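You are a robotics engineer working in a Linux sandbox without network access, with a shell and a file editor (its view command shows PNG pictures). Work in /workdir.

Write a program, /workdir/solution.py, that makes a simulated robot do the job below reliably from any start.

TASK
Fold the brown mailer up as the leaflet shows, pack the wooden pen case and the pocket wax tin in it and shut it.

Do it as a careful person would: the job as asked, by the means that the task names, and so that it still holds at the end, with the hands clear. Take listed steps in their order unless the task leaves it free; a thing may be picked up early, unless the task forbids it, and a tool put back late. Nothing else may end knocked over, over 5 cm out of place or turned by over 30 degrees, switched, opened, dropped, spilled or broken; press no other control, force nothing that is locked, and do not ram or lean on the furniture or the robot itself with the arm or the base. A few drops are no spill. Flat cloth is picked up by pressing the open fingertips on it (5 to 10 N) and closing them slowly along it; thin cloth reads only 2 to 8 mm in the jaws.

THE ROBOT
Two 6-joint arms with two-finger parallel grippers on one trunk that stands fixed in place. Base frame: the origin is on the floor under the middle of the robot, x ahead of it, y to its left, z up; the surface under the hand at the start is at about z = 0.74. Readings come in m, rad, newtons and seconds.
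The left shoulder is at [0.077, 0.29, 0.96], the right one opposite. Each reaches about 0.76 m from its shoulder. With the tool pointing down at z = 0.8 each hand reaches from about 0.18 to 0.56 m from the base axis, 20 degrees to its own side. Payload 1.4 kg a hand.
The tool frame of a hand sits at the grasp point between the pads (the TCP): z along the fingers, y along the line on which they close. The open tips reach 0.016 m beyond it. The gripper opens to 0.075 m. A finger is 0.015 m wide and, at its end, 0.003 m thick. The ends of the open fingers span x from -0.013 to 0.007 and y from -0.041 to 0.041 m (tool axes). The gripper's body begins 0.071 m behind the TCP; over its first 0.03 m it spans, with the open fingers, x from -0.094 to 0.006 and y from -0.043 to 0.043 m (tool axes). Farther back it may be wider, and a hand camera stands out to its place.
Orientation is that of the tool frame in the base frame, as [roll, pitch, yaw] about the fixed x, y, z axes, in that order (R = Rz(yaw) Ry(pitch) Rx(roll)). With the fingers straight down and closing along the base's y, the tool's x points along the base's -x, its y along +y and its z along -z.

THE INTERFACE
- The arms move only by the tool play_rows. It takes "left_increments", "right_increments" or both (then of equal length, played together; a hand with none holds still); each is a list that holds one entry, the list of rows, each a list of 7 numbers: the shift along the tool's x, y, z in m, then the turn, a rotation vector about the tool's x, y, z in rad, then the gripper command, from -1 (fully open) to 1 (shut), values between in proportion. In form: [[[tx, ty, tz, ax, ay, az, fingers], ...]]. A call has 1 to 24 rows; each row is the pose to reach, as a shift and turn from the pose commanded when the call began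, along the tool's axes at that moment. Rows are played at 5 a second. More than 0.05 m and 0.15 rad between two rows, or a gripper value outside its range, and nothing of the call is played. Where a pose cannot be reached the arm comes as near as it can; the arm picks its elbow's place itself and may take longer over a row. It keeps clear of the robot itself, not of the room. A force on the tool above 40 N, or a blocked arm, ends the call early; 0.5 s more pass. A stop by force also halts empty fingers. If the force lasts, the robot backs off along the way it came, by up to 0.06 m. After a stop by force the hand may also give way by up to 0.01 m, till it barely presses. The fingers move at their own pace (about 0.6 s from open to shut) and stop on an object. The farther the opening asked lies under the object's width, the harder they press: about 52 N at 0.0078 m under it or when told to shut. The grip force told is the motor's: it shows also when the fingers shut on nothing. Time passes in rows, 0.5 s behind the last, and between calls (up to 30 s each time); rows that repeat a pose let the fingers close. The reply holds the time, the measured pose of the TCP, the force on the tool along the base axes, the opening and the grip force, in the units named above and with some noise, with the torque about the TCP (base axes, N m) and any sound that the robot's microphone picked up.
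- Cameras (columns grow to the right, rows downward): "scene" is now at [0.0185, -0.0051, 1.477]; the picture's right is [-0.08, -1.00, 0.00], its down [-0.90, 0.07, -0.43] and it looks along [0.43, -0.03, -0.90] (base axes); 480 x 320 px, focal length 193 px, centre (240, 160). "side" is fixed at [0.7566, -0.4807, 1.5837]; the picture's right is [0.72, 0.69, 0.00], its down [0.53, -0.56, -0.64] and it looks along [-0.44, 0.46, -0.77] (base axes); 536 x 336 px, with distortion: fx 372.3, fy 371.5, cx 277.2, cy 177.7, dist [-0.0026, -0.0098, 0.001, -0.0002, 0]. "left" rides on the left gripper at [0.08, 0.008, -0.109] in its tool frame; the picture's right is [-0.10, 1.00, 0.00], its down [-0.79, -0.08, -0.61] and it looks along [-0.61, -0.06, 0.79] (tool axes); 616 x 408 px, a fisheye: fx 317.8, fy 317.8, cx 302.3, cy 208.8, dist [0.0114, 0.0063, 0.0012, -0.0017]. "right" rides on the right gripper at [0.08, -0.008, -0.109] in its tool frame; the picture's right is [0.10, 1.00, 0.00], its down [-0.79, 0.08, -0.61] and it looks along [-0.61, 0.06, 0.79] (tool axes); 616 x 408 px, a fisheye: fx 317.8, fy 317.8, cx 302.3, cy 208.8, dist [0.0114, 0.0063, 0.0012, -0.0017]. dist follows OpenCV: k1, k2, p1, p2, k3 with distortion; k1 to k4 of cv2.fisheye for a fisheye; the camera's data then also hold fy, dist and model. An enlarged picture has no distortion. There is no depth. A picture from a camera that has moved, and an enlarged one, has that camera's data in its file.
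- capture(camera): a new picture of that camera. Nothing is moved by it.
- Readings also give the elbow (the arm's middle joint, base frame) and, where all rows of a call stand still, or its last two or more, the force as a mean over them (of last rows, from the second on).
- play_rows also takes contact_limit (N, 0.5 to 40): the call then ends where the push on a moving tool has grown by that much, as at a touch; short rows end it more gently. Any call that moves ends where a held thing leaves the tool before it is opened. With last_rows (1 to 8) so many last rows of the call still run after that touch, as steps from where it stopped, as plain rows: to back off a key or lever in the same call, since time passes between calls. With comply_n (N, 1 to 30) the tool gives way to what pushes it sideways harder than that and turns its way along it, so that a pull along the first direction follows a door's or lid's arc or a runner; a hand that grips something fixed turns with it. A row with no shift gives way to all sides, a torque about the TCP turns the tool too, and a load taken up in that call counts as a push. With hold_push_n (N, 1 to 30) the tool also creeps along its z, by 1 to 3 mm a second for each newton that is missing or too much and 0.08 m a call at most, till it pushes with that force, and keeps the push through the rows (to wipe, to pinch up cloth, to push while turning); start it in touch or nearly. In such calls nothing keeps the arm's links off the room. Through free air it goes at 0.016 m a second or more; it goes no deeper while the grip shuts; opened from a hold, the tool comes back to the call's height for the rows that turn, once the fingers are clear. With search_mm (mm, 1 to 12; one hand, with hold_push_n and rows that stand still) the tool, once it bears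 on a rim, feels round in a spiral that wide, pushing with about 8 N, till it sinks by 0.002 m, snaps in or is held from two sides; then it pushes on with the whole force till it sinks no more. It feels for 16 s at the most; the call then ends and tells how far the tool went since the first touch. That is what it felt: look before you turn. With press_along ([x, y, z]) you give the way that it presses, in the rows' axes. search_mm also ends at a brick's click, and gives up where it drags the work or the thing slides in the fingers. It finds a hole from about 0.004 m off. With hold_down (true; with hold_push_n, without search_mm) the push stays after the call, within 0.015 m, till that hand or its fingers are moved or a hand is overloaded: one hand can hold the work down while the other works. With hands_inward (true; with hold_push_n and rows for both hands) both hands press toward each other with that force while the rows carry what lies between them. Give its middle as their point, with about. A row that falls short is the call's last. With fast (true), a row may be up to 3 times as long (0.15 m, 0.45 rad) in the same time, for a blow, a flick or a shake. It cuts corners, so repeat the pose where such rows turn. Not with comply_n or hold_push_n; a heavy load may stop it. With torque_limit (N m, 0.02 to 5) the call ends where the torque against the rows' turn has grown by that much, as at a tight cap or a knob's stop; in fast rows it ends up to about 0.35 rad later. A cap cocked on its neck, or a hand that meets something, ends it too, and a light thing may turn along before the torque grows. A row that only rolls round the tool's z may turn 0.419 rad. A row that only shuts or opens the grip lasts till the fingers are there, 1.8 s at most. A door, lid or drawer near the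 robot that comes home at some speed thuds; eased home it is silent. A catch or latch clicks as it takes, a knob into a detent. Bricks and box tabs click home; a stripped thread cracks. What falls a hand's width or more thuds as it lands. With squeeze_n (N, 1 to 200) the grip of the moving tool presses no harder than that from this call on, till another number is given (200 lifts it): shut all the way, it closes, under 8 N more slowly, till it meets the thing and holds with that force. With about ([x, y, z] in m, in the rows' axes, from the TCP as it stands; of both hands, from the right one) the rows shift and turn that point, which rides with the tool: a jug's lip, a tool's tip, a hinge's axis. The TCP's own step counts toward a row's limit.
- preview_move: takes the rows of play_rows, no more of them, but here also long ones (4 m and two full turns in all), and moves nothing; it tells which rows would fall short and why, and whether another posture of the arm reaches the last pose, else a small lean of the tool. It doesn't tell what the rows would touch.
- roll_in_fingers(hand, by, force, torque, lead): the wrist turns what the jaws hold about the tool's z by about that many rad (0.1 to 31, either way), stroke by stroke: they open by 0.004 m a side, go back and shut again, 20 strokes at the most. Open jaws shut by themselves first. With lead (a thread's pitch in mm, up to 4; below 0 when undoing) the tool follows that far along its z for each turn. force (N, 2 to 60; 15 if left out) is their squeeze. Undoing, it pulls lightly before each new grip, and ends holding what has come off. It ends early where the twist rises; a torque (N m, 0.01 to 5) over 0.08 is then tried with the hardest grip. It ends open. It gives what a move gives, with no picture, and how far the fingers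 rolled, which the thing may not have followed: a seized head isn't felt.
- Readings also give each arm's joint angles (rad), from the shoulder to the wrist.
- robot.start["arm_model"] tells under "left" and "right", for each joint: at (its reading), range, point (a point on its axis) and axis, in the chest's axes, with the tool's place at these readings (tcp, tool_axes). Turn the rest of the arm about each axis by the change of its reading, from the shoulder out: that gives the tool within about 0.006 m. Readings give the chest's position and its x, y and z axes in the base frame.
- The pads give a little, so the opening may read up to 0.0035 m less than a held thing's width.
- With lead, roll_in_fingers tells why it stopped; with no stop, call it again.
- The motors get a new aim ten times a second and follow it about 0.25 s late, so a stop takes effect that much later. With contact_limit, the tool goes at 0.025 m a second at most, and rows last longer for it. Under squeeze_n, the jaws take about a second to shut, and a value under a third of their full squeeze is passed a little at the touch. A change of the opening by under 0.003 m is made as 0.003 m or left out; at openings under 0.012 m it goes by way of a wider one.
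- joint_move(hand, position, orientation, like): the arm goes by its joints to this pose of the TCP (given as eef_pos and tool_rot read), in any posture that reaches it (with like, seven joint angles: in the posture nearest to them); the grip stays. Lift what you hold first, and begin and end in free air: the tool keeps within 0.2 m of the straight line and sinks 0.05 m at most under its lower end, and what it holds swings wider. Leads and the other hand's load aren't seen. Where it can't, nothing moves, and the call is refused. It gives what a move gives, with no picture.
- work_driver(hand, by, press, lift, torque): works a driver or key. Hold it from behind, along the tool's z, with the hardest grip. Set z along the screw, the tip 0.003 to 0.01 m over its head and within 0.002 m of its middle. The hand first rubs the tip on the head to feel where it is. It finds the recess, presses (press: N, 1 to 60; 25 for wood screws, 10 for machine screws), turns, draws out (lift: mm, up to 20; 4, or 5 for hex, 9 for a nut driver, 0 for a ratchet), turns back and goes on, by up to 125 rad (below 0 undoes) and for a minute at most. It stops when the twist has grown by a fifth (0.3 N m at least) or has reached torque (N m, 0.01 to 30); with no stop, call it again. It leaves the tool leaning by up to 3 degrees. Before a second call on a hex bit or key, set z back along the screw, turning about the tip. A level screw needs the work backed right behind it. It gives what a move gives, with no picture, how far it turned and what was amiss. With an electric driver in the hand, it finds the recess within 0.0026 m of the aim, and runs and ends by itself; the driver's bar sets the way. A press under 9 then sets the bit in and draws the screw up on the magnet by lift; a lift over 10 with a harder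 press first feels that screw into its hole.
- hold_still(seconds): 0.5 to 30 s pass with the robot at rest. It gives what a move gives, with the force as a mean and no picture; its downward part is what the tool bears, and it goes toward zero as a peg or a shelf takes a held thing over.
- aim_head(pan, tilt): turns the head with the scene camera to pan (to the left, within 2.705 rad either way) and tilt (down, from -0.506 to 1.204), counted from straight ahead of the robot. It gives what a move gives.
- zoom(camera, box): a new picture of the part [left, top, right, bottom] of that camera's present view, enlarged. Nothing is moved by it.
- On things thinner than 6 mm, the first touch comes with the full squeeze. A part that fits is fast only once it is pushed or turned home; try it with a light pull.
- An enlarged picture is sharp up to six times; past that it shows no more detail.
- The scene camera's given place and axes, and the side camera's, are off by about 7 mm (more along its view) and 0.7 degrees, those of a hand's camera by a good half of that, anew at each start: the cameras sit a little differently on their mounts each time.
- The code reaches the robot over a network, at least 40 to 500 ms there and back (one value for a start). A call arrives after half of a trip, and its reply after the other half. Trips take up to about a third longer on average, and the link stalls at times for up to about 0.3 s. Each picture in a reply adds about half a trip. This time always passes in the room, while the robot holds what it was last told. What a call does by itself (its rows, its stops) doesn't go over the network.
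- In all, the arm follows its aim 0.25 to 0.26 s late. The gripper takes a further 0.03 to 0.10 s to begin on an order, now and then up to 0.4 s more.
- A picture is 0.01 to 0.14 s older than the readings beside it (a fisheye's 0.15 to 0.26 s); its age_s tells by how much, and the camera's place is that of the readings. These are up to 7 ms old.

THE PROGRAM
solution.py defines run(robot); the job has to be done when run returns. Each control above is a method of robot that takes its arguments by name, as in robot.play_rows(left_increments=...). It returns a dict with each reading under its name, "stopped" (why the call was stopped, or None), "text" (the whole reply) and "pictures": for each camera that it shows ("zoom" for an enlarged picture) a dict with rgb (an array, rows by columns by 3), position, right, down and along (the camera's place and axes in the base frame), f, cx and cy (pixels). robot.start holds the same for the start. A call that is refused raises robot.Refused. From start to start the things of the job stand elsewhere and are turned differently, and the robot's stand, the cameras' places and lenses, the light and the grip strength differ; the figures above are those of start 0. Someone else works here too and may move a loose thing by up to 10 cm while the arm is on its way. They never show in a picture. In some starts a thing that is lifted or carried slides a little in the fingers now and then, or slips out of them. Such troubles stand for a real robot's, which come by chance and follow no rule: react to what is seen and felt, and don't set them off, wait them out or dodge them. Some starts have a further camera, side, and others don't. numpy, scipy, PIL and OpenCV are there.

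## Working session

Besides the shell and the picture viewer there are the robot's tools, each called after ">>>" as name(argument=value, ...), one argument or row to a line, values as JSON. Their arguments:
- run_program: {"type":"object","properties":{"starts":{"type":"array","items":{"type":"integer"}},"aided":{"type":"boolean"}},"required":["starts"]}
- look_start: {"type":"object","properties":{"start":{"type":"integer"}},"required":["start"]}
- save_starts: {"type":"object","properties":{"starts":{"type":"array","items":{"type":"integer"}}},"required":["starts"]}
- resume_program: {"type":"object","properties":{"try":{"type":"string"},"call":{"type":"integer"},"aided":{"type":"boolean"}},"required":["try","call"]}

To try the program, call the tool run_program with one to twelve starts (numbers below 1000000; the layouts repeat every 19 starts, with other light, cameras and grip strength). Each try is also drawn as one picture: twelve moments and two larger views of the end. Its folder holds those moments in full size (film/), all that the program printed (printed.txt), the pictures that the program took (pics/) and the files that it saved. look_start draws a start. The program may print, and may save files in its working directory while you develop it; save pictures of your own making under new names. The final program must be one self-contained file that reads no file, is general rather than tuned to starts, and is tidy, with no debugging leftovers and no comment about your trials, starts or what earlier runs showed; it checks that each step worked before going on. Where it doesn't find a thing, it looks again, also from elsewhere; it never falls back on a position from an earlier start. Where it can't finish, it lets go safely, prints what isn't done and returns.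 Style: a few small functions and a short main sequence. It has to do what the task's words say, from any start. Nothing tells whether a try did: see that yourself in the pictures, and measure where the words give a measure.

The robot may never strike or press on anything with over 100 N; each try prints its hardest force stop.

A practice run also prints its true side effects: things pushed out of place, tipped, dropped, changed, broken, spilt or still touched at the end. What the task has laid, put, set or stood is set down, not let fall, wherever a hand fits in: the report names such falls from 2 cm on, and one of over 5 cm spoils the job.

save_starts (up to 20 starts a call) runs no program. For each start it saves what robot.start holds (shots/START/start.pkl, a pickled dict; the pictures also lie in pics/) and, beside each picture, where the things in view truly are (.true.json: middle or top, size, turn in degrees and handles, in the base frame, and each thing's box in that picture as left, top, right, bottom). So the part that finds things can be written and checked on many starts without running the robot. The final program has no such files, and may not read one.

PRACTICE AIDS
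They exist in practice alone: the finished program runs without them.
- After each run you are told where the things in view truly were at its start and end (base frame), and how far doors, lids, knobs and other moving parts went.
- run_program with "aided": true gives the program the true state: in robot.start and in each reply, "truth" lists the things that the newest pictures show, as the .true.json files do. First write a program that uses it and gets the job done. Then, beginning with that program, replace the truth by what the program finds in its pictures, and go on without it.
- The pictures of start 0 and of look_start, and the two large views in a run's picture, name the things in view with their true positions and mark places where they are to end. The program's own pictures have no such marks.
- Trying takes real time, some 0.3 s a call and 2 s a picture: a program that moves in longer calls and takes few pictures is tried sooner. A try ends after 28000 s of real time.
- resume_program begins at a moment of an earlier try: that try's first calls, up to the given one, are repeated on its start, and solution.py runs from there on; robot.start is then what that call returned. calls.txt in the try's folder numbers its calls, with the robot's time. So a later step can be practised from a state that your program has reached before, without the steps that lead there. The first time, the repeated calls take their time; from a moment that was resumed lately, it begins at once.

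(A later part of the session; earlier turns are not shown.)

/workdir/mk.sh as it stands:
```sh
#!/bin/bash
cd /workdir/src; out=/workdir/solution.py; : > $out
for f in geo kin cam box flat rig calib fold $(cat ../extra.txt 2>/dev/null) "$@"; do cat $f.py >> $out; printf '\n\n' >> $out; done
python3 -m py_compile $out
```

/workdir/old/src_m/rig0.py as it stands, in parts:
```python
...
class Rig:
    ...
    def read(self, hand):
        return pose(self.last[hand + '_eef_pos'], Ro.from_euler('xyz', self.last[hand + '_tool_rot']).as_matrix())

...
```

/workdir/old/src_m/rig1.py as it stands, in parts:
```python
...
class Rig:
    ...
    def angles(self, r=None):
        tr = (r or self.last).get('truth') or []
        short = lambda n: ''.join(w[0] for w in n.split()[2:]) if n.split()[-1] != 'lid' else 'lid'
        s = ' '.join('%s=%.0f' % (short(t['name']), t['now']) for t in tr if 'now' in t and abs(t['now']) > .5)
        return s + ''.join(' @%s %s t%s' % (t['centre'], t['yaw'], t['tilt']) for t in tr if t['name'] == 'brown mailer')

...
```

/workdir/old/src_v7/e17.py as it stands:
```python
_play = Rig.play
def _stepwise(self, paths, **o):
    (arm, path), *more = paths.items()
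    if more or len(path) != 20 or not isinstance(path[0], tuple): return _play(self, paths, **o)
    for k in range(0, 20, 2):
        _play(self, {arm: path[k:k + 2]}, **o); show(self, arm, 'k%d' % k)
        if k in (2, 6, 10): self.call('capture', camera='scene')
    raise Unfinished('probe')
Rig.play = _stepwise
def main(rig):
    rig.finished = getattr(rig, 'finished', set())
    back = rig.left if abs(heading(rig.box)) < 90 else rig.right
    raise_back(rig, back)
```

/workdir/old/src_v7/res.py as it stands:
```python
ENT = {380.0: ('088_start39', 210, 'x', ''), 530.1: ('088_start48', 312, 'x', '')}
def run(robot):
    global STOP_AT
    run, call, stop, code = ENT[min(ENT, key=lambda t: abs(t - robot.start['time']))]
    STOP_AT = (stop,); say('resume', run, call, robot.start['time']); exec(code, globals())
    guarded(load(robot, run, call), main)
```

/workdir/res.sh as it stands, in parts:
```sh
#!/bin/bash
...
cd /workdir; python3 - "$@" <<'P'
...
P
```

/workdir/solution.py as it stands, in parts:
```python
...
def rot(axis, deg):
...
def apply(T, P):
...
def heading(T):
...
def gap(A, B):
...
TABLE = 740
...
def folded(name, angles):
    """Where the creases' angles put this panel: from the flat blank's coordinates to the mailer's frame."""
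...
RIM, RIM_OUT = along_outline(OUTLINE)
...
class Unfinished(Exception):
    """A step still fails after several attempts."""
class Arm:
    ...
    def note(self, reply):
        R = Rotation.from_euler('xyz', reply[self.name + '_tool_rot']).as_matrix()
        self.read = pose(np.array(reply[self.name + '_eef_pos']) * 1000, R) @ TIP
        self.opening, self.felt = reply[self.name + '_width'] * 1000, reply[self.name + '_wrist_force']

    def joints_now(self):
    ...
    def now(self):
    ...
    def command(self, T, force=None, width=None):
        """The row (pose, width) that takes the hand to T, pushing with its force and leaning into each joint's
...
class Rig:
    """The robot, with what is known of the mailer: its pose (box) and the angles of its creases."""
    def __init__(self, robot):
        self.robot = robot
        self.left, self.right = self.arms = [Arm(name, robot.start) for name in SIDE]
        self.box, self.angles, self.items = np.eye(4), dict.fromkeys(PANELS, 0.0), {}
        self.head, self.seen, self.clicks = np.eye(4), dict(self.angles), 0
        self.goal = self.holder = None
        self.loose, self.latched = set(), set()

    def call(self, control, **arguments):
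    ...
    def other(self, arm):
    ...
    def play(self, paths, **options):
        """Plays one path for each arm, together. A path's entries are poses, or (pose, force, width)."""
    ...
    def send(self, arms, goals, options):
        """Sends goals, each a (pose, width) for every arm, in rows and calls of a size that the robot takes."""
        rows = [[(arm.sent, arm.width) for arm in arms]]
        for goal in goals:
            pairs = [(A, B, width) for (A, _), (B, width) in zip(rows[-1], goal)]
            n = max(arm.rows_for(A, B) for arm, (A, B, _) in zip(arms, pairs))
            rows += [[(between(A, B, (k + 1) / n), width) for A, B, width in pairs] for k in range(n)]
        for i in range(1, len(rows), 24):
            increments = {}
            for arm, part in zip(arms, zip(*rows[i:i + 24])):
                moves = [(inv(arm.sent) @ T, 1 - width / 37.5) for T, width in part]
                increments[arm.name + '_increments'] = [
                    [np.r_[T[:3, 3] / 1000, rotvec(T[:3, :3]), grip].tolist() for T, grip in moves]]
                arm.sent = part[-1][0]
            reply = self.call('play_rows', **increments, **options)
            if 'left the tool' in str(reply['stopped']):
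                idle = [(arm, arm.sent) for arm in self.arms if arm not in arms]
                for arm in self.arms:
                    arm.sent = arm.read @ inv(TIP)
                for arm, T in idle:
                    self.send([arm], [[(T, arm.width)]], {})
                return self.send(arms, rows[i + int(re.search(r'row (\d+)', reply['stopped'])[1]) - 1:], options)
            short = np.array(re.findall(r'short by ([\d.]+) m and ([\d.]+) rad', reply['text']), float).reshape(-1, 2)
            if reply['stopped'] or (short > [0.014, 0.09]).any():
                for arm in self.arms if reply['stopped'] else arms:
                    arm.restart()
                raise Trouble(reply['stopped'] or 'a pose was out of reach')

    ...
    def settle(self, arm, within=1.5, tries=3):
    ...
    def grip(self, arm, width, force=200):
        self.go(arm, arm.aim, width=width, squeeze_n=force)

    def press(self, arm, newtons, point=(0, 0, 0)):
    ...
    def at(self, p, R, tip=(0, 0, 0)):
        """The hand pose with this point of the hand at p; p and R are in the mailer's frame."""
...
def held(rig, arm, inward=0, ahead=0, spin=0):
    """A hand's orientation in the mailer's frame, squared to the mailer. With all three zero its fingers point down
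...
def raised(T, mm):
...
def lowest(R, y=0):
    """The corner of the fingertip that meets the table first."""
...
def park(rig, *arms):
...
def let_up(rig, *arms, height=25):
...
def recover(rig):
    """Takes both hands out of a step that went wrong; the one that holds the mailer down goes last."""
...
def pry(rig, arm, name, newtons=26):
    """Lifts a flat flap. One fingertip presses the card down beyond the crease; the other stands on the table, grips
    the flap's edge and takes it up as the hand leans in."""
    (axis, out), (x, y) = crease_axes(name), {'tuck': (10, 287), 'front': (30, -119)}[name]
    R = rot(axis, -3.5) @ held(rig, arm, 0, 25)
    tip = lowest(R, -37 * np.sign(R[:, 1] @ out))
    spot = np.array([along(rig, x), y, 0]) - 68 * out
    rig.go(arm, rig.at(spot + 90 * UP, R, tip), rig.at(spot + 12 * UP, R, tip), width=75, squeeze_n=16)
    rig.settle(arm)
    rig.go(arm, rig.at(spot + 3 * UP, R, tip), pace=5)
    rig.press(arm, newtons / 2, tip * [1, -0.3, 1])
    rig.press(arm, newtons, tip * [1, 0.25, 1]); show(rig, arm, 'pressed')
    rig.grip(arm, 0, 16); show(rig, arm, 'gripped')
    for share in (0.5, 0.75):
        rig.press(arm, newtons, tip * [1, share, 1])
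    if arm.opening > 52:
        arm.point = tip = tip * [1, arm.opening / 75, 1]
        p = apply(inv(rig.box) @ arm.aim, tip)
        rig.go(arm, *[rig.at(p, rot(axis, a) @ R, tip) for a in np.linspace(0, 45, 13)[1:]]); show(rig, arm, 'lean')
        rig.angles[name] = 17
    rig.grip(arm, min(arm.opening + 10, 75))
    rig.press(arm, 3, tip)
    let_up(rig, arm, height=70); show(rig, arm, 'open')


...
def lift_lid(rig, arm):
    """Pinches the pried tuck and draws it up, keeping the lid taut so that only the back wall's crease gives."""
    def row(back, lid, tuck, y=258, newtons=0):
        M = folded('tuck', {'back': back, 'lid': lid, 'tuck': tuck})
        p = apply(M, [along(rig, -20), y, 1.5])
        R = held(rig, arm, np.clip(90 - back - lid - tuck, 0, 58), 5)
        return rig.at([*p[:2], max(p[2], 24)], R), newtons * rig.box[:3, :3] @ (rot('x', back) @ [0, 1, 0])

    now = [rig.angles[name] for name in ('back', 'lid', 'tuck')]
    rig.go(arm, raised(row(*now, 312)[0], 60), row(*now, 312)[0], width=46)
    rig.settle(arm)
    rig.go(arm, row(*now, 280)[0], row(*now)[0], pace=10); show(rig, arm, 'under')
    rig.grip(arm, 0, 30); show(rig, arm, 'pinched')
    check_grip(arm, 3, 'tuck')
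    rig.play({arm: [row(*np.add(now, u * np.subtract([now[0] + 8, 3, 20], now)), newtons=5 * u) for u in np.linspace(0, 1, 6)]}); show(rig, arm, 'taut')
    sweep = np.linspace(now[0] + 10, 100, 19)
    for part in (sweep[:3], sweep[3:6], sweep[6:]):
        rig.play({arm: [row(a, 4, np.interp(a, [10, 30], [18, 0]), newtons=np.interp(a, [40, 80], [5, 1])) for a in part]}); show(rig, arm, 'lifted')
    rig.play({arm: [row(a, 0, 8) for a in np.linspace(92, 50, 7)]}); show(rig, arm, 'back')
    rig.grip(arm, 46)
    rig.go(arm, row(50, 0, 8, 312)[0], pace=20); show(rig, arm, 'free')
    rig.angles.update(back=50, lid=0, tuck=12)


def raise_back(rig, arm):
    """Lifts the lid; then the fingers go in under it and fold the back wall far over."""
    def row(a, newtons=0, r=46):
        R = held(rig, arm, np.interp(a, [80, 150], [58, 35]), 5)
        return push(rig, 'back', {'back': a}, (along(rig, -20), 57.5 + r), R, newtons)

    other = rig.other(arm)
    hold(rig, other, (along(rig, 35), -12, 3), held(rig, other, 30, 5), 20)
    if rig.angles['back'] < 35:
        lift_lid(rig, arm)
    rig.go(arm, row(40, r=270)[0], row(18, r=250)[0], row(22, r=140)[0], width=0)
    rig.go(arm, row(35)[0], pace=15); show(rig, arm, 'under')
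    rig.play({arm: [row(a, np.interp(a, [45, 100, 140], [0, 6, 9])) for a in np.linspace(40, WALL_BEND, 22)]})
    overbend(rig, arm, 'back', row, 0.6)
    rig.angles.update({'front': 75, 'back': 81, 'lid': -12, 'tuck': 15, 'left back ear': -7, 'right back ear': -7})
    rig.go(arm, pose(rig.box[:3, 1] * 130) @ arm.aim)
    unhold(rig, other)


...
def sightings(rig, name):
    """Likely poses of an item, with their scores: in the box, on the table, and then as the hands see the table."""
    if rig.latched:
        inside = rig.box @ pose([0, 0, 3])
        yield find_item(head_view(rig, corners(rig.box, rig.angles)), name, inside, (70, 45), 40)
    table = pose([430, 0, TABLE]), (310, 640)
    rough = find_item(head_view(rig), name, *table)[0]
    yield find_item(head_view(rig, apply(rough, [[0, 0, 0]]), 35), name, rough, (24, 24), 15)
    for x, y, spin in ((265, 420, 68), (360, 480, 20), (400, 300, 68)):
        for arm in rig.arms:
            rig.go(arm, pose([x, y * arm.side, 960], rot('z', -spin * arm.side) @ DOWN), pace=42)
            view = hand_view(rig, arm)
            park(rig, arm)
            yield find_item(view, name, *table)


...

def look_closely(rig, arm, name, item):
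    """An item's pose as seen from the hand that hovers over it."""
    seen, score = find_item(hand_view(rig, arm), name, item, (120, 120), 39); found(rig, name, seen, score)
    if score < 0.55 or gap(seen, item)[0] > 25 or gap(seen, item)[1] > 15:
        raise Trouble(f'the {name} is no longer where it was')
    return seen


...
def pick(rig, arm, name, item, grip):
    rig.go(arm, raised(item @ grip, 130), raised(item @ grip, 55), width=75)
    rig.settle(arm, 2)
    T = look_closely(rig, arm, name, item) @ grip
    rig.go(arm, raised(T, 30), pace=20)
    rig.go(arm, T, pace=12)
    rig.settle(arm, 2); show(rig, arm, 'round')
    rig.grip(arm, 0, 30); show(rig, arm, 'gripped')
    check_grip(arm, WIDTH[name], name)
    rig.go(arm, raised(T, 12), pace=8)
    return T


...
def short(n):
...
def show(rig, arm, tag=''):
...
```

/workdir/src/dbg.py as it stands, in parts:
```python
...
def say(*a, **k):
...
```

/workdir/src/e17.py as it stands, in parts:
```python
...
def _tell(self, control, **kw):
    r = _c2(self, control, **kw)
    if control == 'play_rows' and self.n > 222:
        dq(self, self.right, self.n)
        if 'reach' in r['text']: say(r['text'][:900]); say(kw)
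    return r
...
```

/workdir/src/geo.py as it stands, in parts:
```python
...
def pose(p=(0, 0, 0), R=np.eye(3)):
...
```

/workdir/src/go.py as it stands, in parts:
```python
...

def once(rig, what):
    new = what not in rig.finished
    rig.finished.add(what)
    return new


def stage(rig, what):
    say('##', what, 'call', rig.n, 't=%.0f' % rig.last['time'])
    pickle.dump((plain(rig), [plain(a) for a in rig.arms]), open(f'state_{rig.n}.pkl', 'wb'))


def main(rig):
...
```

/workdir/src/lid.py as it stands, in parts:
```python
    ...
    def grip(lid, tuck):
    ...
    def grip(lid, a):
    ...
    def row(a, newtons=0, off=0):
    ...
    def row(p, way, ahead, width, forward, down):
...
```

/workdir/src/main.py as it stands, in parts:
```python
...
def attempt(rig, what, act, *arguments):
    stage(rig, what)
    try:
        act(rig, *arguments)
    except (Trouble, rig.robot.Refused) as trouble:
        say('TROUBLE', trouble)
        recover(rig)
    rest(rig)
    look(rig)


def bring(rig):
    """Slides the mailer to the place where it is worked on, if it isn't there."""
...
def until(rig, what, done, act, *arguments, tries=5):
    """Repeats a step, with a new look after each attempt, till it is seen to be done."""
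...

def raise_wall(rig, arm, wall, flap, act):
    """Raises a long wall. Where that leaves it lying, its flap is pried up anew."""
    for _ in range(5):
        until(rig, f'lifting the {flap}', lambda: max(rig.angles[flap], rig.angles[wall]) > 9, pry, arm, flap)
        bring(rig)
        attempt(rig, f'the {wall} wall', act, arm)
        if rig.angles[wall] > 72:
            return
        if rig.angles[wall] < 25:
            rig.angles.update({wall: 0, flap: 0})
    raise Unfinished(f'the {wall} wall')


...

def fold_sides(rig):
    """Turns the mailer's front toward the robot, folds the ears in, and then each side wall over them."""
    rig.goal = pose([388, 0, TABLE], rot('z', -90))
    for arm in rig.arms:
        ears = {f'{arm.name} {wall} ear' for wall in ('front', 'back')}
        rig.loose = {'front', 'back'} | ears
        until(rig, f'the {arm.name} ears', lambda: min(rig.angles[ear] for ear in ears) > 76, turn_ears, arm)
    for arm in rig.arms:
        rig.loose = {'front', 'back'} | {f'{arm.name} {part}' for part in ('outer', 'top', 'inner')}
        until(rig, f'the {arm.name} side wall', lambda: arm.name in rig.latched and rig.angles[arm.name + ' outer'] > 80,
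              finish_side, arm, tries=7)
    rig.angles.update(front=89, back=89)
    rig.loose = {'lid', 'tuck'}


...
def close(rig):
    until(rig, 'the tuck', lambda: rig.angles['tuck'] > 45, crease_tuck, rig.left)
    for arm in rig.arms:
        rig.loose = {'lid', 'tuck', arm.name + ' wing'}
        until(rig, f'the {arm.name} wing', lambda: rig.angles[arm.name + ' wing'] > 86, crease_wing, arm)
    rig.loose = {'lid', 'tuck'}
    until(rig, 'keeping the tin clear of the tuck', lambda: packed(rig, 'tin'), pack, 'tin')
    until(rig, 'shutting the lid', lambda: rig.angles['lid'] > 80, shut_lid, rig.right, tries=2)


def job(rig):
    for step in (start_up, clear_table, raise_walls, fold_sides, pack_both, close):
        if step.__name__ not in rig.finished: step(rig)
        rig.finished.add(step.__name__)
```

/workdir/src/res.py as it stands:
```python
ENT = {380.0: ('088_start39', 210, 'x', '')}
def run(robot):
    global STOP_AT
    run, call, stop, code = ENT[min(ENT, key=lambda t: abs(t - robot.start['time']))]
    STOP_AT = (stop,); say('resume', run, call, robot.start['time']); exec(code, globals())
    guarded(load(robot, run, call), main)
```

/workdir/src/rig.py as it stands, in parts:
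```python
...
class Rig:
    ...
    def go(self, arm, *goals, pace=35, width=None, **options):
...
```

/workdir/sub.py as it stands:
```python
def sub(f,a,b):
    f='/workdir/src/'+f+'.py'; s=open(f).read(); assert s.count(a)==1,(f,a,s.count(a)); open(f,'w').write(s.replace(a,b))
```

>>> resume_program(
  try="runs/088_start39",
  call=210,
  aided=true,
)

```text
start 39: the program ran to its end; ended at 434 s after 25 calls; force stops 0; side effects: order box is still touched; order box front is still touched; picture: runs/093_start39/film.png
truly, at the start (base frame, m): brown mailer middle [0.46, -0.001, 0.741], turned -90.0 degrees; wooden pen case middle [0.541, -0.45, 0.749], turned -139.0 degrees; brown mailer inside top [0.464, -0.001, 0.743], turned -90.0 degrees; pocket wax tin middle [0.59, 0.239, 0.749], turned 50.0 degrees; brown mailer right front ear middle [0.374, -0.125, 0.741], turned to -0.0 degrees (shut 90.0, open 0.0); brown mailer right inner wall middle [0.46, -0.2, 0.741], turned to 0.0 degrees (shut 90.0, open 0.0); brown mailer right wall top middle [0.46, -0.167, 0.741], turned to 0.0 degrees (shut 90.0, open 0.0); brown mailer right outer wall middle [0.46, -0.133, 0.741], turned to -0.0 degrees (shut 90.0, open 0.0); brown mailer front wall middle [0.372, -0.002, 0.741], turned to 0.0 degrees (shut 90.0, open 0.0); brown mailer right back ear middle [0.547, -0.124, 0.741], turned to 0.0 degrees (shut 90.0, open 0.0); brown mailer back wall middle [0.548, -0.001, 0.741], turned to -0.0 degrees (shut 90.0, open 0.0); brown mailer left inner wall middle [0.46, 0.197, 0.741], turned to 0.0 degrees (shut 90.0, open 0.0); brown mailer right lid wing middle [0.635, -0.113, 0.741], turned to 0.0 degrees (shut 90.0, open 0.0);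 brown mailer left front ear middle [0.373, 0.121, 0.741], turned to -0.0 degrees (shut 90.0, open 0.0); brown mailer left wall top middle [0.46, 0.164, 0.741], turned to 0.0 degrees (shut 90.0, open 0.0); brown mailer left outer wall middle [0.46, 0.13, 0.741], turned to -0.0 degrees (shut 90.0, open 0.0)
truly, at the end (base frame, m): brown mailer middle [0.381, 0.068, 0.741], turned -176.0 degrees; wooden pen case middle [0.541, -0.45, 0.749], turned -139.0 degrees; brown mailer inside top [0.381, 0.064, 0.743], turned -176.0 degrees; pocket wax tin middle [0.402, 0.446, 0.749], turned 4.0 degrees; brown mailer front wall middle [0.376, 0.135, 0.77], turned to 71.3 degrees (shut 90.0, open 0.0); brown mailer tuck flap middle [0.395, -0.136, 0.876], turned to 8.8 degrees (shut 90.0, open 0.0); brown mailer left outer wall middle [0.512, 0.077, 0.742], turned to 0.1 degrees (shut 90.0, open 0.0); brown mailer left front ear middle [0.498, 0.148, 0.768], turned to -11.5 degrees (shut 90.0, open 0.0); brown mailer back wall middle [0.386, -0.012, 0.761], turned to 40.6 degrees (shut 90.0, open 0.0); brown mailer left wall top middle [0.546, 0.08, 0.742], turned to -0.0 degrees (shut 90.0, open 0.0); brown mailer left back ear middle [0.509, -0.003, 0.761], turned to 0.0 degrees (shut 90.0, open 0.0); brown mailer lid middle [0.391, -0.077, 0.818], turned to 0.8 degrees (shut 90.0, open 0.0); brown mailer left inner wall middle [0.579, 0.082, 0.742], turned to -0.0 degrees (shut 90.0, open 0.0); brown mailer right front ear middle [0.254, 0.131, 0.768], turned to -11.5 degrees (shut 90.0, open 0.0); brown mailer right outer wall middle [0.25, 0.059, 0.742], turned to 0.1 degrees (shut 90.0, open 0.0); brown mailer right lid wing middle [0.279, -0.085, 0.819], turned to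 0.1 degrees (shut 90.0, open 0.0)
truly, parts that move: brown mailer right front ear turns from 90 (shut) to 0 (open) degrees: -0 at the start, -11.5 to -0 on the way, -11.5 at the end; brown mailer right inner wall turns from 90 (shut) to 0 (open) degrees: 0 at the start, 0 to 0.1 on the way, 0.1 at the end; brown mailer right wall top turns from 90 (shut) to 0 (open) degrees: 0 at the start, -0.1 to 0 on the way, -0.1 at the end; brown mailer right outer wall turns from 90 (shut) to 0 (open) degrees: -0 at the start, -0 to 0.1 on the way, 0.1 at the end; brown mailer front wall turns from 90 (shut) to 0 (open) degrees: 0 at the start, 0 to 85.7 on the way, 71.3 at the end; brown mailer right back ear turns from 90 (shut) to 0 (open) degrees: 0 at the start, 0 to 0.1 on the way, 0.1 at the end; brown mailer back wall turns from 90 (shut) to 0 (open) degrees: -0 at the start, -0 to 94.5 on the way, 40.6 at the end; brown mailer left inner wall turns from 90 (shut) to 0 (open) degrees: 0 at the start, 0 to 0 on the way, -0 at the end
```

```bash
cd /workdir && for d in $(ls -d runs/* | sort -V | tail -1); do echo $d; grep -v '^  \|Trace' $d/out.txt | cut -c1-330; done
```

```text
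runs/093_start39
resume 088_start39 210 380.0
217 hold l -36,-17,0 e 4,-4,-2 F 1,-2,25 w0 g42 front=72 box-1,+1,+0
219 under r 20,253,25 e 0,0,1 F -2,2,1 w46 g0  box-1,+1,+0
220 pinched r 19,252,25 e -1,-1,1 F 0,3,0 w2 g29 lid=2 box-1,+1,+0
221 taut r 18,254,41 e -2,3,-4 F -3,-6,-5 w2 g29 back=7 tuck=23 box-1,+1,+0
222 lifted r 19,244,78 e -1,3,-5 F -4,0,-6 w2 g29 back=16 lid=7 tuck=12 box-1,+1,+0
223 sent-read q -4,-40,2,32,0,28 lead 10,-10,10,10,10,10 E -3,-10,9 0,6,-26
223 lifted r 18,221,119 e -2,5,-6 F -6,0,-5 w2 g30 back=30 tuck=4 box-1,+1,+0
224 sent-read q 22,30,-32,-6,-22,37 lead 10,10,-10,10,10,10 E -6,-16,-5 24,-10,-15
224 lifted r 16,29,201 e -4,16,4 F 4,9,-3 w2 g29 back=94 tuck=-12 box-1,+2,+0
225 sent-read q -4,-25,13,-19,-52,-28 lead -10,-10,10,-10,-10,-10 E 0,-10,5 57,14,39
225 back r 17,188,155 e -3,5,-2 F -4,0,-1 w2 g29 back=48 lid=2 tuck=10 box-1,+2,+0
226 !! right hand out of reach, approached as far as the arm can: row 1 (row 1: the arm can't take that pose from this posture; short by 0.0 m and 0.052 rad)
226 sent-read q -5,-27,16,-19,-39,-23 lead -10,-10,10,-10,-10,-10 E 0,-7,5 44,17,34
time: 418.4
left_eef_pos: [0.4154, 0.096, 0.7528]
left_tool_rot: [-2.656, 0.002, -3.011]
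left_wrist_force: [-1.1, 1.8, 25.5]
left_mean force: [-0.68, 1.27, 25.11]
left_moment: [-0.07, -0.01, 0.0]
left_width: 0.0
left_grip_force: 42.4
left_joint angles: [0.302, 0.791, 0.0, 1.778, 0.353, 1.136, 0.483]
left_elbow: [0.2581, 0.238, 1.1459]
right_eef_pos: [0.3769, -0.125, 0.909]
right_tool_rot: [2.61, 0.044, -3.136]
right_wrist_force: [-0.3, 0.3, 0.4]
right_mean force: [0.19, -0.06, -0.07]
right_moment: [-0.01, 0.01, 0.01]
right_width: 0.046
right_grip_force: 0.2
right_joint angles: [0.25, 0.361, 0.0, 1.772, 0.824, 1.066, 0.281]
right_elbow: [0.1701, -0.272, 1.207]
right hand out of reach, approached as far as the arm can: row 1 (row 1: the arm can't take that pose from this posture; short by 0.0 m and 0.052 rad)
right joints allow a turn about the tool's z of: [1.745, -2.443]
chest position: 
{'right_increments': [[[0.0, 0.0, 0.0, 0.0, 0.0, 0.0, -0.22666666666666657]]], 'squeeze_n': 200}
227 sent-read q -26,-47,19,-20,-52,-52 lead -10,-10,-10,10,-10,-10 E 3,-5,13 59,44,54
227 free r 21,209,204 e 1,-3,1 F 0,-1,-3 w46 g0 back=41 box-1,+2,+0
228 sent-read q -27,8,13,-19,-63,-63 lead -10,10,-10,10,-10,-10 E 3,2,-1 63,12,39
229 sent-read q -14,35,21,-56,-59,-46 lead -10,10,10,-10,-10,-10 E 2,4,-12 59,8,34
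230 sent-read q -18,-27,7,-5,-57,-47 lead -10,-10,-10,10,-10,-10 E 2,-7,8 56,31,45
231 sent-read q -9,-30,52,-53,-26,-20 lead 10,-6,8,-10,10,10 E -1,1,-1 31,24,26
jumped
233 sent-read q 1,18,16,-19,-18,-12 lead -10,10,10,-10,-10,-10 E -4,2,-8 19,-13,5
234 sent-read q 2,-28,-18,20,-14,-11 lead -10,-10,-10,10,-10,-10 E 1,-10,11 14,22,27
235 sent-read q 10,-15,7,-12,19,19 lead 10,-6,8,-10,10,10 E 0,-2,1 -14,15,0
rfe=-12 lfe=-12 front=71 back=41 tuck=9 box-1,+2,+0
STATE end call 235
```

```bash
cd /workdir && sed -i 's/self.n > 222/self.n > 268/; /say(kw)/d' src/e17.py && cat >> src/e17.py <<'E'
    say('empty jaws')
    rig.grip(arm, 0, 30); rig.grip(arm, 40)
    for d in ([0, -60, 0], [0, -60, -100], [0, -60, 0], [0, 0, 0]):
        rig.go(arm, pose(d) @ T)
E
./res.sh '088_start39:252:x' e17 && echo ok
```

```text
ok
```

>>> resume_program(
  try="runs/088_start39",
  call=252,
  aided=true,
)

```text
start 39: the program ran to its end; ended at 558 s after 36 calls; force stops 0; side effects: order box is still touched; order box front is still touched; picture: runs/094_start39/film.png
truly, at the start (base frame, m): brown mailer middle [0.46, -0.001, 0.741], turned -90.0 degrees; wooden pen case middle [0.541, -0.45, 0.749], turned -139.0 degrees; brown mailer inside top [0.464, -0.001, 0.743], turned -90.0 degrees; pocket wax tin middle [0.59, 0.239, 0.749], turned 50.0 degrees; brown mailer right front ear middle [0.374, -0.125, 0.741], turned to -0.0 degrees (shut 90.0, open 0.0); brown mailer right inner wall middle [0.46, -0.2, 0.741], turned to 0.0 degrees (shut 90.0, open 0.0); brown mailer right wall top middle [0.46, -0.167, 0.741], turned to 0.0 degrees (shut 90.0, open 0.0); brown mailer right outer wall middle [0.46, -0.133, 0.741], turned to -0.0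 degrees (shut 90.0, open 0.0); brown mailer front wall middle [0.372, -0.002, 0.741], turned to 0.0 degrees (shut 90.0, open 0.0); brown mailer right back ear middle [0.547, -0.124, 0.741], turned to 0.0 degrees (shut 90.0, open 0.0); brown mailer back wall middle [0.548, -0.001, 0.741], turned to -0.0 degrees (shut 90.0, open 0.0); brown mailer left inner wall middle [0.46, 0.197, 0.741], turned to 0.0 degrees (shut 90.0, open 0.0); brown mailer right lid wing middle [0.635, -0.113, 0.741], turned to 0.0 degrees (shut 90.0, open 0.0); brown mailer left front ear middle [0.373, 0.121, 0.741], turned to -0.0 degrees (shut 90.0, open 0.0); brown mailer left wall top middle [0.46, 0.164, 0.741], turned to 0.0 degrees (shut 90.0, open 0.0); brown mailer left outer wall middle [0.46, 0.13, 0.741], turned to -0.0 degrees (shut 90.0, open 0.0)
truly, at the end (base frame, m): brown mailer middle [0.377, 0.029, 0.741], turned -178.0 degrees; wooden pen case middle [0.541, -0.45, 0.749], turned -139.0 degrees; brown mailer inside top [0.377, 0.025, 0.743], turned -178.0 degrees; pocket wax tin middle [0.402, 0.446, 0.749], turned 4.0 degrees; brown mailer front wall middle [0.375, 0.096, 0.77], turned to 70.4 degrees (shut 90.0, open 0.0); brown mailer tuck flap middle [0.383, -0.161, 0.886], turned to 6.6 degrees (shut 90.0, open 0.0); brown mailer left outer wall middle [0.509, 0.032, 0.742], turned to 0.0 degrees (shut 90.0, open 0.0); brown mailer left front ear middle [0.497, 0.104, 0.767], turned to -11.4 degrees (shut 90.0, open 0.0); brown mailer back wall middle [0.38, -0.056, 0.757], turned to 29.4 degrees (shut 90.0, open 0.0); brown mailer left wall top middle [0.542, 0.033, 0.742], turned to -0.0 degrees (shut 90.0, open 0.0); brown mailer left back ear middle [0.502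, -0.051, 0.756], turned to 0.0 degrees (shut 90.0, open 0.0); brown mailer left inner wall middle [0.576, 0.034, 0.742], turned to -0.0 degrees (shut 90.0, open 0.0); brown mailer lid middle [0.381, -0.115, 0.817], turned to 24.8 degrees (shut 90.0, open 0.0); brown mailer right front ear middle [0.253, 0.097, 0.767], turned to -11.4 degrees (shut 90.0, open 0.0); brown mailer right outer wall middle [0.246, 0.025, 0.741], turned to -0.2 degrees (shut 90.0, open 0.0); brown mailer right lid wing middle [0.269, -0.118, 0.817], turned to 0.1 degrees (shut 90.0, open 0.0)
truly, parts that move: brown mailer right front ear turns from 90 (shut) to 0 (open) degrees: -0 at the start, -11.5 to -0 on the way, -11.4 at the end; brown mailer right inner wall turns from 90 (shut) to 0 (open) degrees: 0 at the start, 0 to 0 on the way, 0 at the end; brown mailer right wall top turns from 90 (shut) to 0 (open) degrees: 0 at the start, -0.1 to 0 on the way, -0.1 at the end; brown mailer right outer wall turns from 90 (shut) to 0 (open) degrees: -0 at the start, -0.2 to -0 on the way, -0.2 at the end; brown mailer front wall turns from 90 (shut) to 0 (open) degrees: 0 at the start, 0 to 70.8 on the way, 70.4 at the end; brown mailer right back ear turns from 90 (shut) to 0 (open) degrees: 0 at the start, 0 to 0.1 on the way, 0.1 at the end; brown mailer back wall turns from 90 (shut) to 0 (open) degrees: -0 at the start, -0.3 to 71 on the way, 29.4 at the end; brown mailer left inner wall turns from 90 (shut) to 0 (open) degrees: 0 at the start, 0 to 0 on the way, -0 at the end
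```

```bash
cd /workdir && for d in $(ls -d runs/* | sort -V | tail -1); do echo $d; grep -v '^  \|Trace' $d/out.txt | tail -24 | cut -c1-130; done
```

```text
runs/094_start39
271 sent-read q 23,16,-44,0,-30,49 lead 10,10,-10,10,10,10 E -4,-19,5 44,1,-28
271 lifted r 17,32,192 e -3,19,-5 F 5,10,-5 w2 g29 back=71 lid=43 tuck=-20 box-1,+2,+1
272 sent-read q -7,13,13,-8,-60,-26 lead -10,10,10,-10,-10,-10 E -5,-4,-4 55,-24,11
272 back r 15,188,152 e -5,5,-6 F -1,1,1 w2 g30 back=33 lid=24 tuck=4 box-1,+2,+1
273 sent-read q -4,13,12,-4,-17,-11 lead -10,10,10,-10,-10,-10 E -4,2,-4 13,-18,-4
274 sent-read q -11,-25,-18,14,-20,-12 lead -10,-10,-10,10,-10,-10 E 4,-7,11 21,28,18
274 free r 22,211,204 e 2,-1,1 F 1,-2,-2 w46 g0 back=29 tuck=7 box-1,+2,+1
275 sent-read q -9,19,-23,16,-17,-14 lead -10,10,-10,10,-10,-10 E 3,0,2 18,-4,0
276 sent-read q -9,15,19,-24,-17,-8 lead -10,10,10,-10,-10,-10 E -2,4,-6 17,-1,-4
277 sent-read q -8,-28,-17,13,-16,-8 lead -10,-10,-10,10,-10,-10 E 3,-7,11 13,32,18
278 sent-read q 11,-24,15,-18,15,21 lead 10,-10,10,-10,10,10 E -1,-2,1 -11,19,2
jumped
280 sent-read q 0,14,17,-22,-17,-14 lead -10,10,10,-10,-10,-10 E -3,2,-7 17,-6,9
281 sent-read q 1,-22,-25,21,-14,-13 lead -10,-10,-10,10,-10,-10 E 3,-8,10 12,22,27
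282 sent-read q 7,-27,20,-22,12,19 lead 10,-10,10,-10,10,10 E 0,-2,1 -8,23,1
empty jaws
283 sent-read q 6,-25,18,-18,11,10 lead 10,-10,10,-10,10,10 E -1,-1,1 -7,19,7
284 sent-read q 8,-27,21,-21,11,12 lead 10,-10,10,-10,10,10 E -1,-2,1 -7,21,8
285 sent-read q -9,21,-21,16,-21,-19 lead -10,10,-10,10,-10,-10 E 3,0,1 22,-6,3
286 sent-read q -8,18,15,-19,-18,-13 lead -10,10,10,-10,-10,-10 E -3,3,-6 19,-6,-1
287 sent-read q -5,-25,-19,16,-12,-11 lead -10,-10,-10,10,-10,-10 E 3,-7,10 9,28,23
288 sent-read q 10,-22,15,-18,15,18 lead 10,-10,10,-10,10,10 E 0,-2,1 -11,18,3
rfe=-11 lfe=-11 front=70 back=29 lid=25 tuck=7 box-1,+2,+1
STATE end call 288
```

```bash
cd /workdir && for f in runs/08[0-8]*/out.txt; do grep -q '^DONE' $f && echo "$f $(grep -B1 '^DONE' $f | head -1) | $(grep -A1 '^DONE' $f | tail -1 | grep -oE '\b(lid|tuck|back|front)[=~]-?[0-9]+' | tr '\n' ' ')"; done | cut -c6-150
```

```text
082_start0/out.txt 683 LOOK lid94 tuck89 q82 box+0,-3,-3  | back~91 lid~92 tuck~88 front~89 
082_start3/out.txt 681 LOOK lid87/92 tuck89    | back~91 lid~92 tuck~88 front~89 
082_start4/out.txt 702 LOOK lid88 tuck89  box-1,-4,-3  | lid~92 back~91 front~89 tuck~88 
083_start25/out.txt 675 LOOK lid92 tuck89  box-0,-11,-3  | back~91 lid~92 front~89 tuck~88 
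083_start27/out.txt 853 LOOK lid84 tuck88/94 q89 box-1,-5,-2  | lid~84 back~89 front~89 tuck~94 
083_start30/out.txt 682 LOOK lid92 tuck89 q88 box-1,-5,-2  | back~91 lid~92 tuck~88 front~89 
083_start34/out.txt 648 LOOK lid90 tuck90 q87 box+2,-6,-3  | front~89 back~91 lid~89 tuck~90 
083_start36/out.txt 750 LOOK lid91 tuck89    | front~89 back~91 lid~90 tuck~90 
083_start37/out.txt 695 LOOK lid92 tuck89  box+1,-7,-3  | front~89 back~91 lid~92 tuck~88 
086_start32/out.txt 657 LOOK lid89 tuck89  box+0,-6,-2  | back~91 lid~91 front~89 tuck~88 
088_start38/out.txt 718 LOOK lid91 tuck90 q84 box-0,-5,-2  | tuck~90 lid~90 back~91 front~89 
088_start40/out.txt 699 LOOK lid90 tuck89 q89 box+0,-10,-2  | front~89 back~91 lid~92 tuck~88 
088_start42/out.txt 657 LOOK lid90 tuck89  box-2,-8,-2  | lid~91 back~91 front~89 tuck~88 
088_start45/out.txt 692 LOOK lid89 tuck89    | front~89 back~91 lid~89 tuck~91 
088_start47/out.txt 681 LOOK lid90 tuck89  box-1,-7,-1  | front~89 back~91 lid~91 tuck~88 
088_start48/out.txt 850 LOOK lid91 tuck89 q86   | front~89 back~91 lid~92 tuck~88 
```

```bash
cd /workdir && python3 - <<'E'
from sub import sub
sub('rig',"""        self.opening, self.felt = reply[self.name + '_width'] * 1000, reply[self.name + '_wrist_force']
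""","""        self.opening, self.squeeze = reply[self.name + '_width'] * 1000, reply[self.name + '_grip_force']
        self.felt = reply[self.name + '_wrist_force']
""")
sub('rig',"self.loose, self.latched = set(), set()","self.loose, self.pried, self.latched = set(), set(), set()")
sub('rig',"""        self.go(arm, arm.aim, width=width, squeeze_n=force)
""","""        \"\"\"Works the jaws. A hand that stays turned aside by its load takes that orientation as its command.\"\"\"
        self.go(arm, arm.aim, width=width, squeeze_n=force)
""") if 0 else None
sub('rig',"""            if reply['stopped'] or (short > [0.014, 0.09]).any():
""","""            if len(rows) == 2 and len(short) == len(arms) == 1 and short[0, 0] == 0 and not reply['stopped']:
                arms[0].sent = pose(arms[0].sent[:3, 3], arms[0].read[:3, :3])  # a hand that stays turned aside is left so
            elif reply['stopped'] or (short > [0.014, 0.09]).any():
""")
sub('fold',"""        rig.angles[name] = 17
    rig.grip(""","""        if arm.opening > 45 and arm.squeeze > 0.7:
            rig.pried.add(name)
            rig.angles[name] = 17
    rig.grip(""")
sub('fold',"""    rig.play({arm: [row(*np.add(now, u * np.subtract([now[0] + 8, 3, 20], now)), newtons=5 * u) for u in np.linspace(0, 1, 6)]}); show(rig, arm, 'taut')
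    sweep = np.linspace(now[0] + 10, 100, 19)
    for part in (sweep[:3], sweep[3:6], sweep[6:]):
        rig.play({arm: [row(a, 4, np.interp(a, [10, 30], [18, 0]), newtons=np.interp(a, [40, 80], [5, 1])) for a in part]}); show(rig, arm, 'lifted')
    rig.play({arm: [row(a, 0, 8) for a in np.linspace(92, 50, 7)]}); show(rig, arm, 'back')
    rig.grip(arm, 46)
    rig.go(arm, row(50, 0, 8, 312)[0], pace=20); show(rig, arm, 'free')
    rig.angles.update(back=50, lid=0, tuck=12)
""","""    rig.play({arm: [row(*angles, newtons=k) for k, angles in enumerate(np.linspace(now, [now[0] + 8, 3, 20], 6))]})
    rig.play({arm: [row(a, 4, np.interp(a, [10, 30], [18, 0]), newtons=np.interp(a, [40, 80], [5, 1]))
                    for a in np.linspace(now[0] + 10, 100, 19)]}); show(rig, arm, 'lifted')
    rig.play({arm: [row(a, 0, 10) for a in np.linspace(92, 43, 8)]}); show(rig, arm, 'back')
    rig.grip(arm, 46)
    rig.go(arm, row(43, 0, 10, 312)[0], pace=20); show(rig, arm, 'free')
    rig.angles.update(back=42, lid=0, tuck=10)
""")
sub('fold',"row(40, r=270)[0], row(18, r=250)[0], row(22, r=140)[0], width=0)","row(36, r=270)[0], row(16, r=250)[0], row(20, r=140)[0], width=0)")
sub('fold',"'lid': -12, 'tuck': 15, 'left back ear'","'lid': -12, 'tuck': 10, 'left back ear'")
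sub('pack',"""    rig.go(arm, raised(item @ grip, 130), raised(item @ grip, 55), width=75)
    rig.settle(arm, 2)
    T = look_closely(rig, arm, name, item) @ grip
    rig.go(arm, raised(T, 30), pace=20)
    rig.go(arm, T, pace=12)
""","""    rig.go(arm, raised(item @ grip, 130), raised(item @ grip, 55), width=75)
    rig.settle(arm, 2)
    item = look_closely(rig, arm, name, item, 25)
    rig.go(arm, raised(item @ grip, 24), pace=20)
    rig.settle(arm, 2, 1)
    T = look_closely(rig, arm, name, item, 10) @ grip
    rig.go(arm, T, pace=12)
""")
sub('look',"""def look_closely(rig, arm, name, item):
    \"\"\"An item's pose as seen from the hand that hovers over it.\"\"\"""","""def look_closely(rig, arm, name, item, within):
    \"\"\"An item's pose as seen from the hand that hovers over it; it has to be within so many mm of the expected one.\"\"\"""")
sub('look',"if score < 0.55 or gap(seen, item)[0] > 25 or gap(seen, item)[1] > 15:","if score < 0.5 or gap(seen, item)[0] > within or gap(seen, item)[1] > 15:")
sub('look',"table = pose([430, 0, TABLE]), (310, 640)","table = pose([420, 0, TABLE]), (260, 640)")
s=open('src/lid.py').read()
open('src/lid.py','w').write(s.rstrip('\n')+'''


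def press_lid(rig, arm):
    """Presses a nearly shut lid home, and stays there while its crease sets."""
    spots = [apply(folded('lid', {'back': 90, 'lid': a}), [25 * arm.u, 200, 0]) for a in (rig.angles['lid'] - 4, 90)]
    R = held(rig, arm, 20, 0, 90)
    start, end = (rig.at(spot, R, lowest(R)) for spot in spots)
    rig.go(arm, raised(start, 80), raised(start, 10), width=0)
    rig.go(arm, start, end, pace=6)
    rig.press(arm, 14, lowest(R)); show(rig, arm, 'home')
    rig.call('hold_still', seconds=12)
    let_up(rig, arm, height=70)
    rig.angles['lid'] = 90


def finish_lid(rig, arm):
    (press_lid if rig.angles['lid'] > 70 else shut_lid)(rig, arm)
''')
s=open('src/main.py').read()
a=s.index('def raise_wall(rig'); b=s.index('def fold_sides')
s=s[:a]+'''def lid_hand(rig):
    return rig.left if abs(heading(rig.box)) < 90 else rig.right


def turn_blank(rig):
    """Turns the blank's lid toward one hand, so that both long walls are in reach."""
    x, side = apply(rig.box, RIM)[:, 0], lid_hand(rig).side
    rig.goal = pose([np.clip(x.max() - 240, 345, 395), -70 * side, TABLE], rot('z', 90 - 90 * side))
    rig.free = np.clip(x.min() + 10, 265, 290), min(x.max() - 60, 500)
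    bring(rig)


def lift_flap(rig, arm, flap, wall):
    rig.loose.add(flap)
    until(rig, f'lifting the {flap}', lambda: flap in rig.pried or max(rig.angles[flap], rig.angles[wall]) > 25,
          pry, arm, flap)


def raise_wall(rig, arm, flap, wall, act):
    """Raises a long wall. Where that leaves it lying, its flap is pried up anew."""
    for _ in range(5):
        lift_flap(rig, arm, flap, wall)
        attempt(rig, f'the {wall} wall', act, arm)
        if rig.angles[wall] > 72:
            return
        rig.pried.discard(flap)
    raise Unfinished(f'the {wall} wall')


def raise_walls(rig):
    arm = lid_hand(rig)
    lift_flap(rig, arm, 'tuck', 'back')
    raise_wall(rig, rig.other(arm), 'front', 'front', raise_front)
    rig.loose |= {'back', 'lid'}
    raise_wall(rig, arm, 'tuck', 'back', raise_back)


'''+s[b:]
s=s.replace("rig.angles['lid'] > 80, shut_lid, rig.right, tries=2)","rig.angles['lid'] > 86, finish_lid, rig.right, tries=3)")
s=s[:s.index('def job(rig)')]+'''STEPS = {start_up: 'finding the mailer', clear_table: 'clearing the table', turn_blank: 'turning the blank',
         raise_walls: 'the long walls', fold_sides: 'the ears and side walls', pack_both: 'packing', close: 'the lid'}


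def run(robot):
    rig, to_do = Rig(robot), list(STEPS)
    try:
        while to_do:
            to_do[0](rig)
            to_do.pop(0)
    except (Unfinished, Trouble, robot.Refused) as failure:
        with suppress(Trouble, robot.Refused):
            recover(rig)
            park(rig)
        print(f'Gave up at: {failure}. Not done: {", ".join(STEPS[step] for step in to_do)}.')
'''
open('src/main.py','w').write(s)
s=open('src/go.py').read()
a=s.index('def once'); b=s.index('def stage')
s=s[:a]+'''_raise_wall = raise_wall


def raise_wall(rig, arm, flap, wall, act):
    if wall not in rig.finished: _raise_wall(rig, arm, flap, wall, act)
    rig.finished.add(wall)


def job(rig):
    if 'R' in rig.finished: rig.finished |= {'turn_blank'} | ({'front'} if 'F' in rig.finished else set())
    for step in STEPS:
        if step.__name__ not in rig.finished: step(rig)
        rig.finished.add(step.__name__)


'''+s[b:]
open('src/go.py','w').write(s)
E
cat > final.py <<'E'
"""Builds the final file from the sources, without the debugging calls."""
import re, sys, subprocess
names = 'geo kin cam box flat rig calib fold track items look pack lid main'.split()
text = '\n\n\n'.join(open(f'/workdir/src/{n}.py').read().strip('\n') for n in names) + '\n'
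out = []
for line in text.split('\n'):
    line = re.sub(r'; (show|say|found|started)\(.*\)$', '', line)
    if re.match(r'\s*(show|say|stage|looked|found)\(', line):
        continue
    if re.match(r'\s*for arm in rig.arms: show', line):
        continue
    out.append(line)
text = '\n'.join(out).replace('except (Trouble, rig.robot.Refused) as trouble:', 'except (Trouble, rig.robot.Refused):')
dest = sys.argv[1] if len(sys.argv) > 1 else '/workdir/solution.py'
open(dest, 'w').write(text)
compile(text, dest, 'exec')
print(len(out), 'lines; long:', [i + 1 for i, l in enumerate(out) if len(l) > 120])
print(subprocess.run([sys.executable, '-m', 'pyflakes', dest], capture_output=True, text=True).stdout)
E
python3 final.py /tmp/f.py; ./mk.sh dbg go; grep -n "show(\|say(\|found(\|stage(" /tmp/f.py
```

```text
1711 lines; long: [294, 307, 308, 371, 446, 489, 490, 867, 909, 975, 1013, 1064, 1109, 1119, 1122, 1160, 1248, 1305, 1317, 1360, 1376, 1408, 1545, 1549, 1552, 1674]
```

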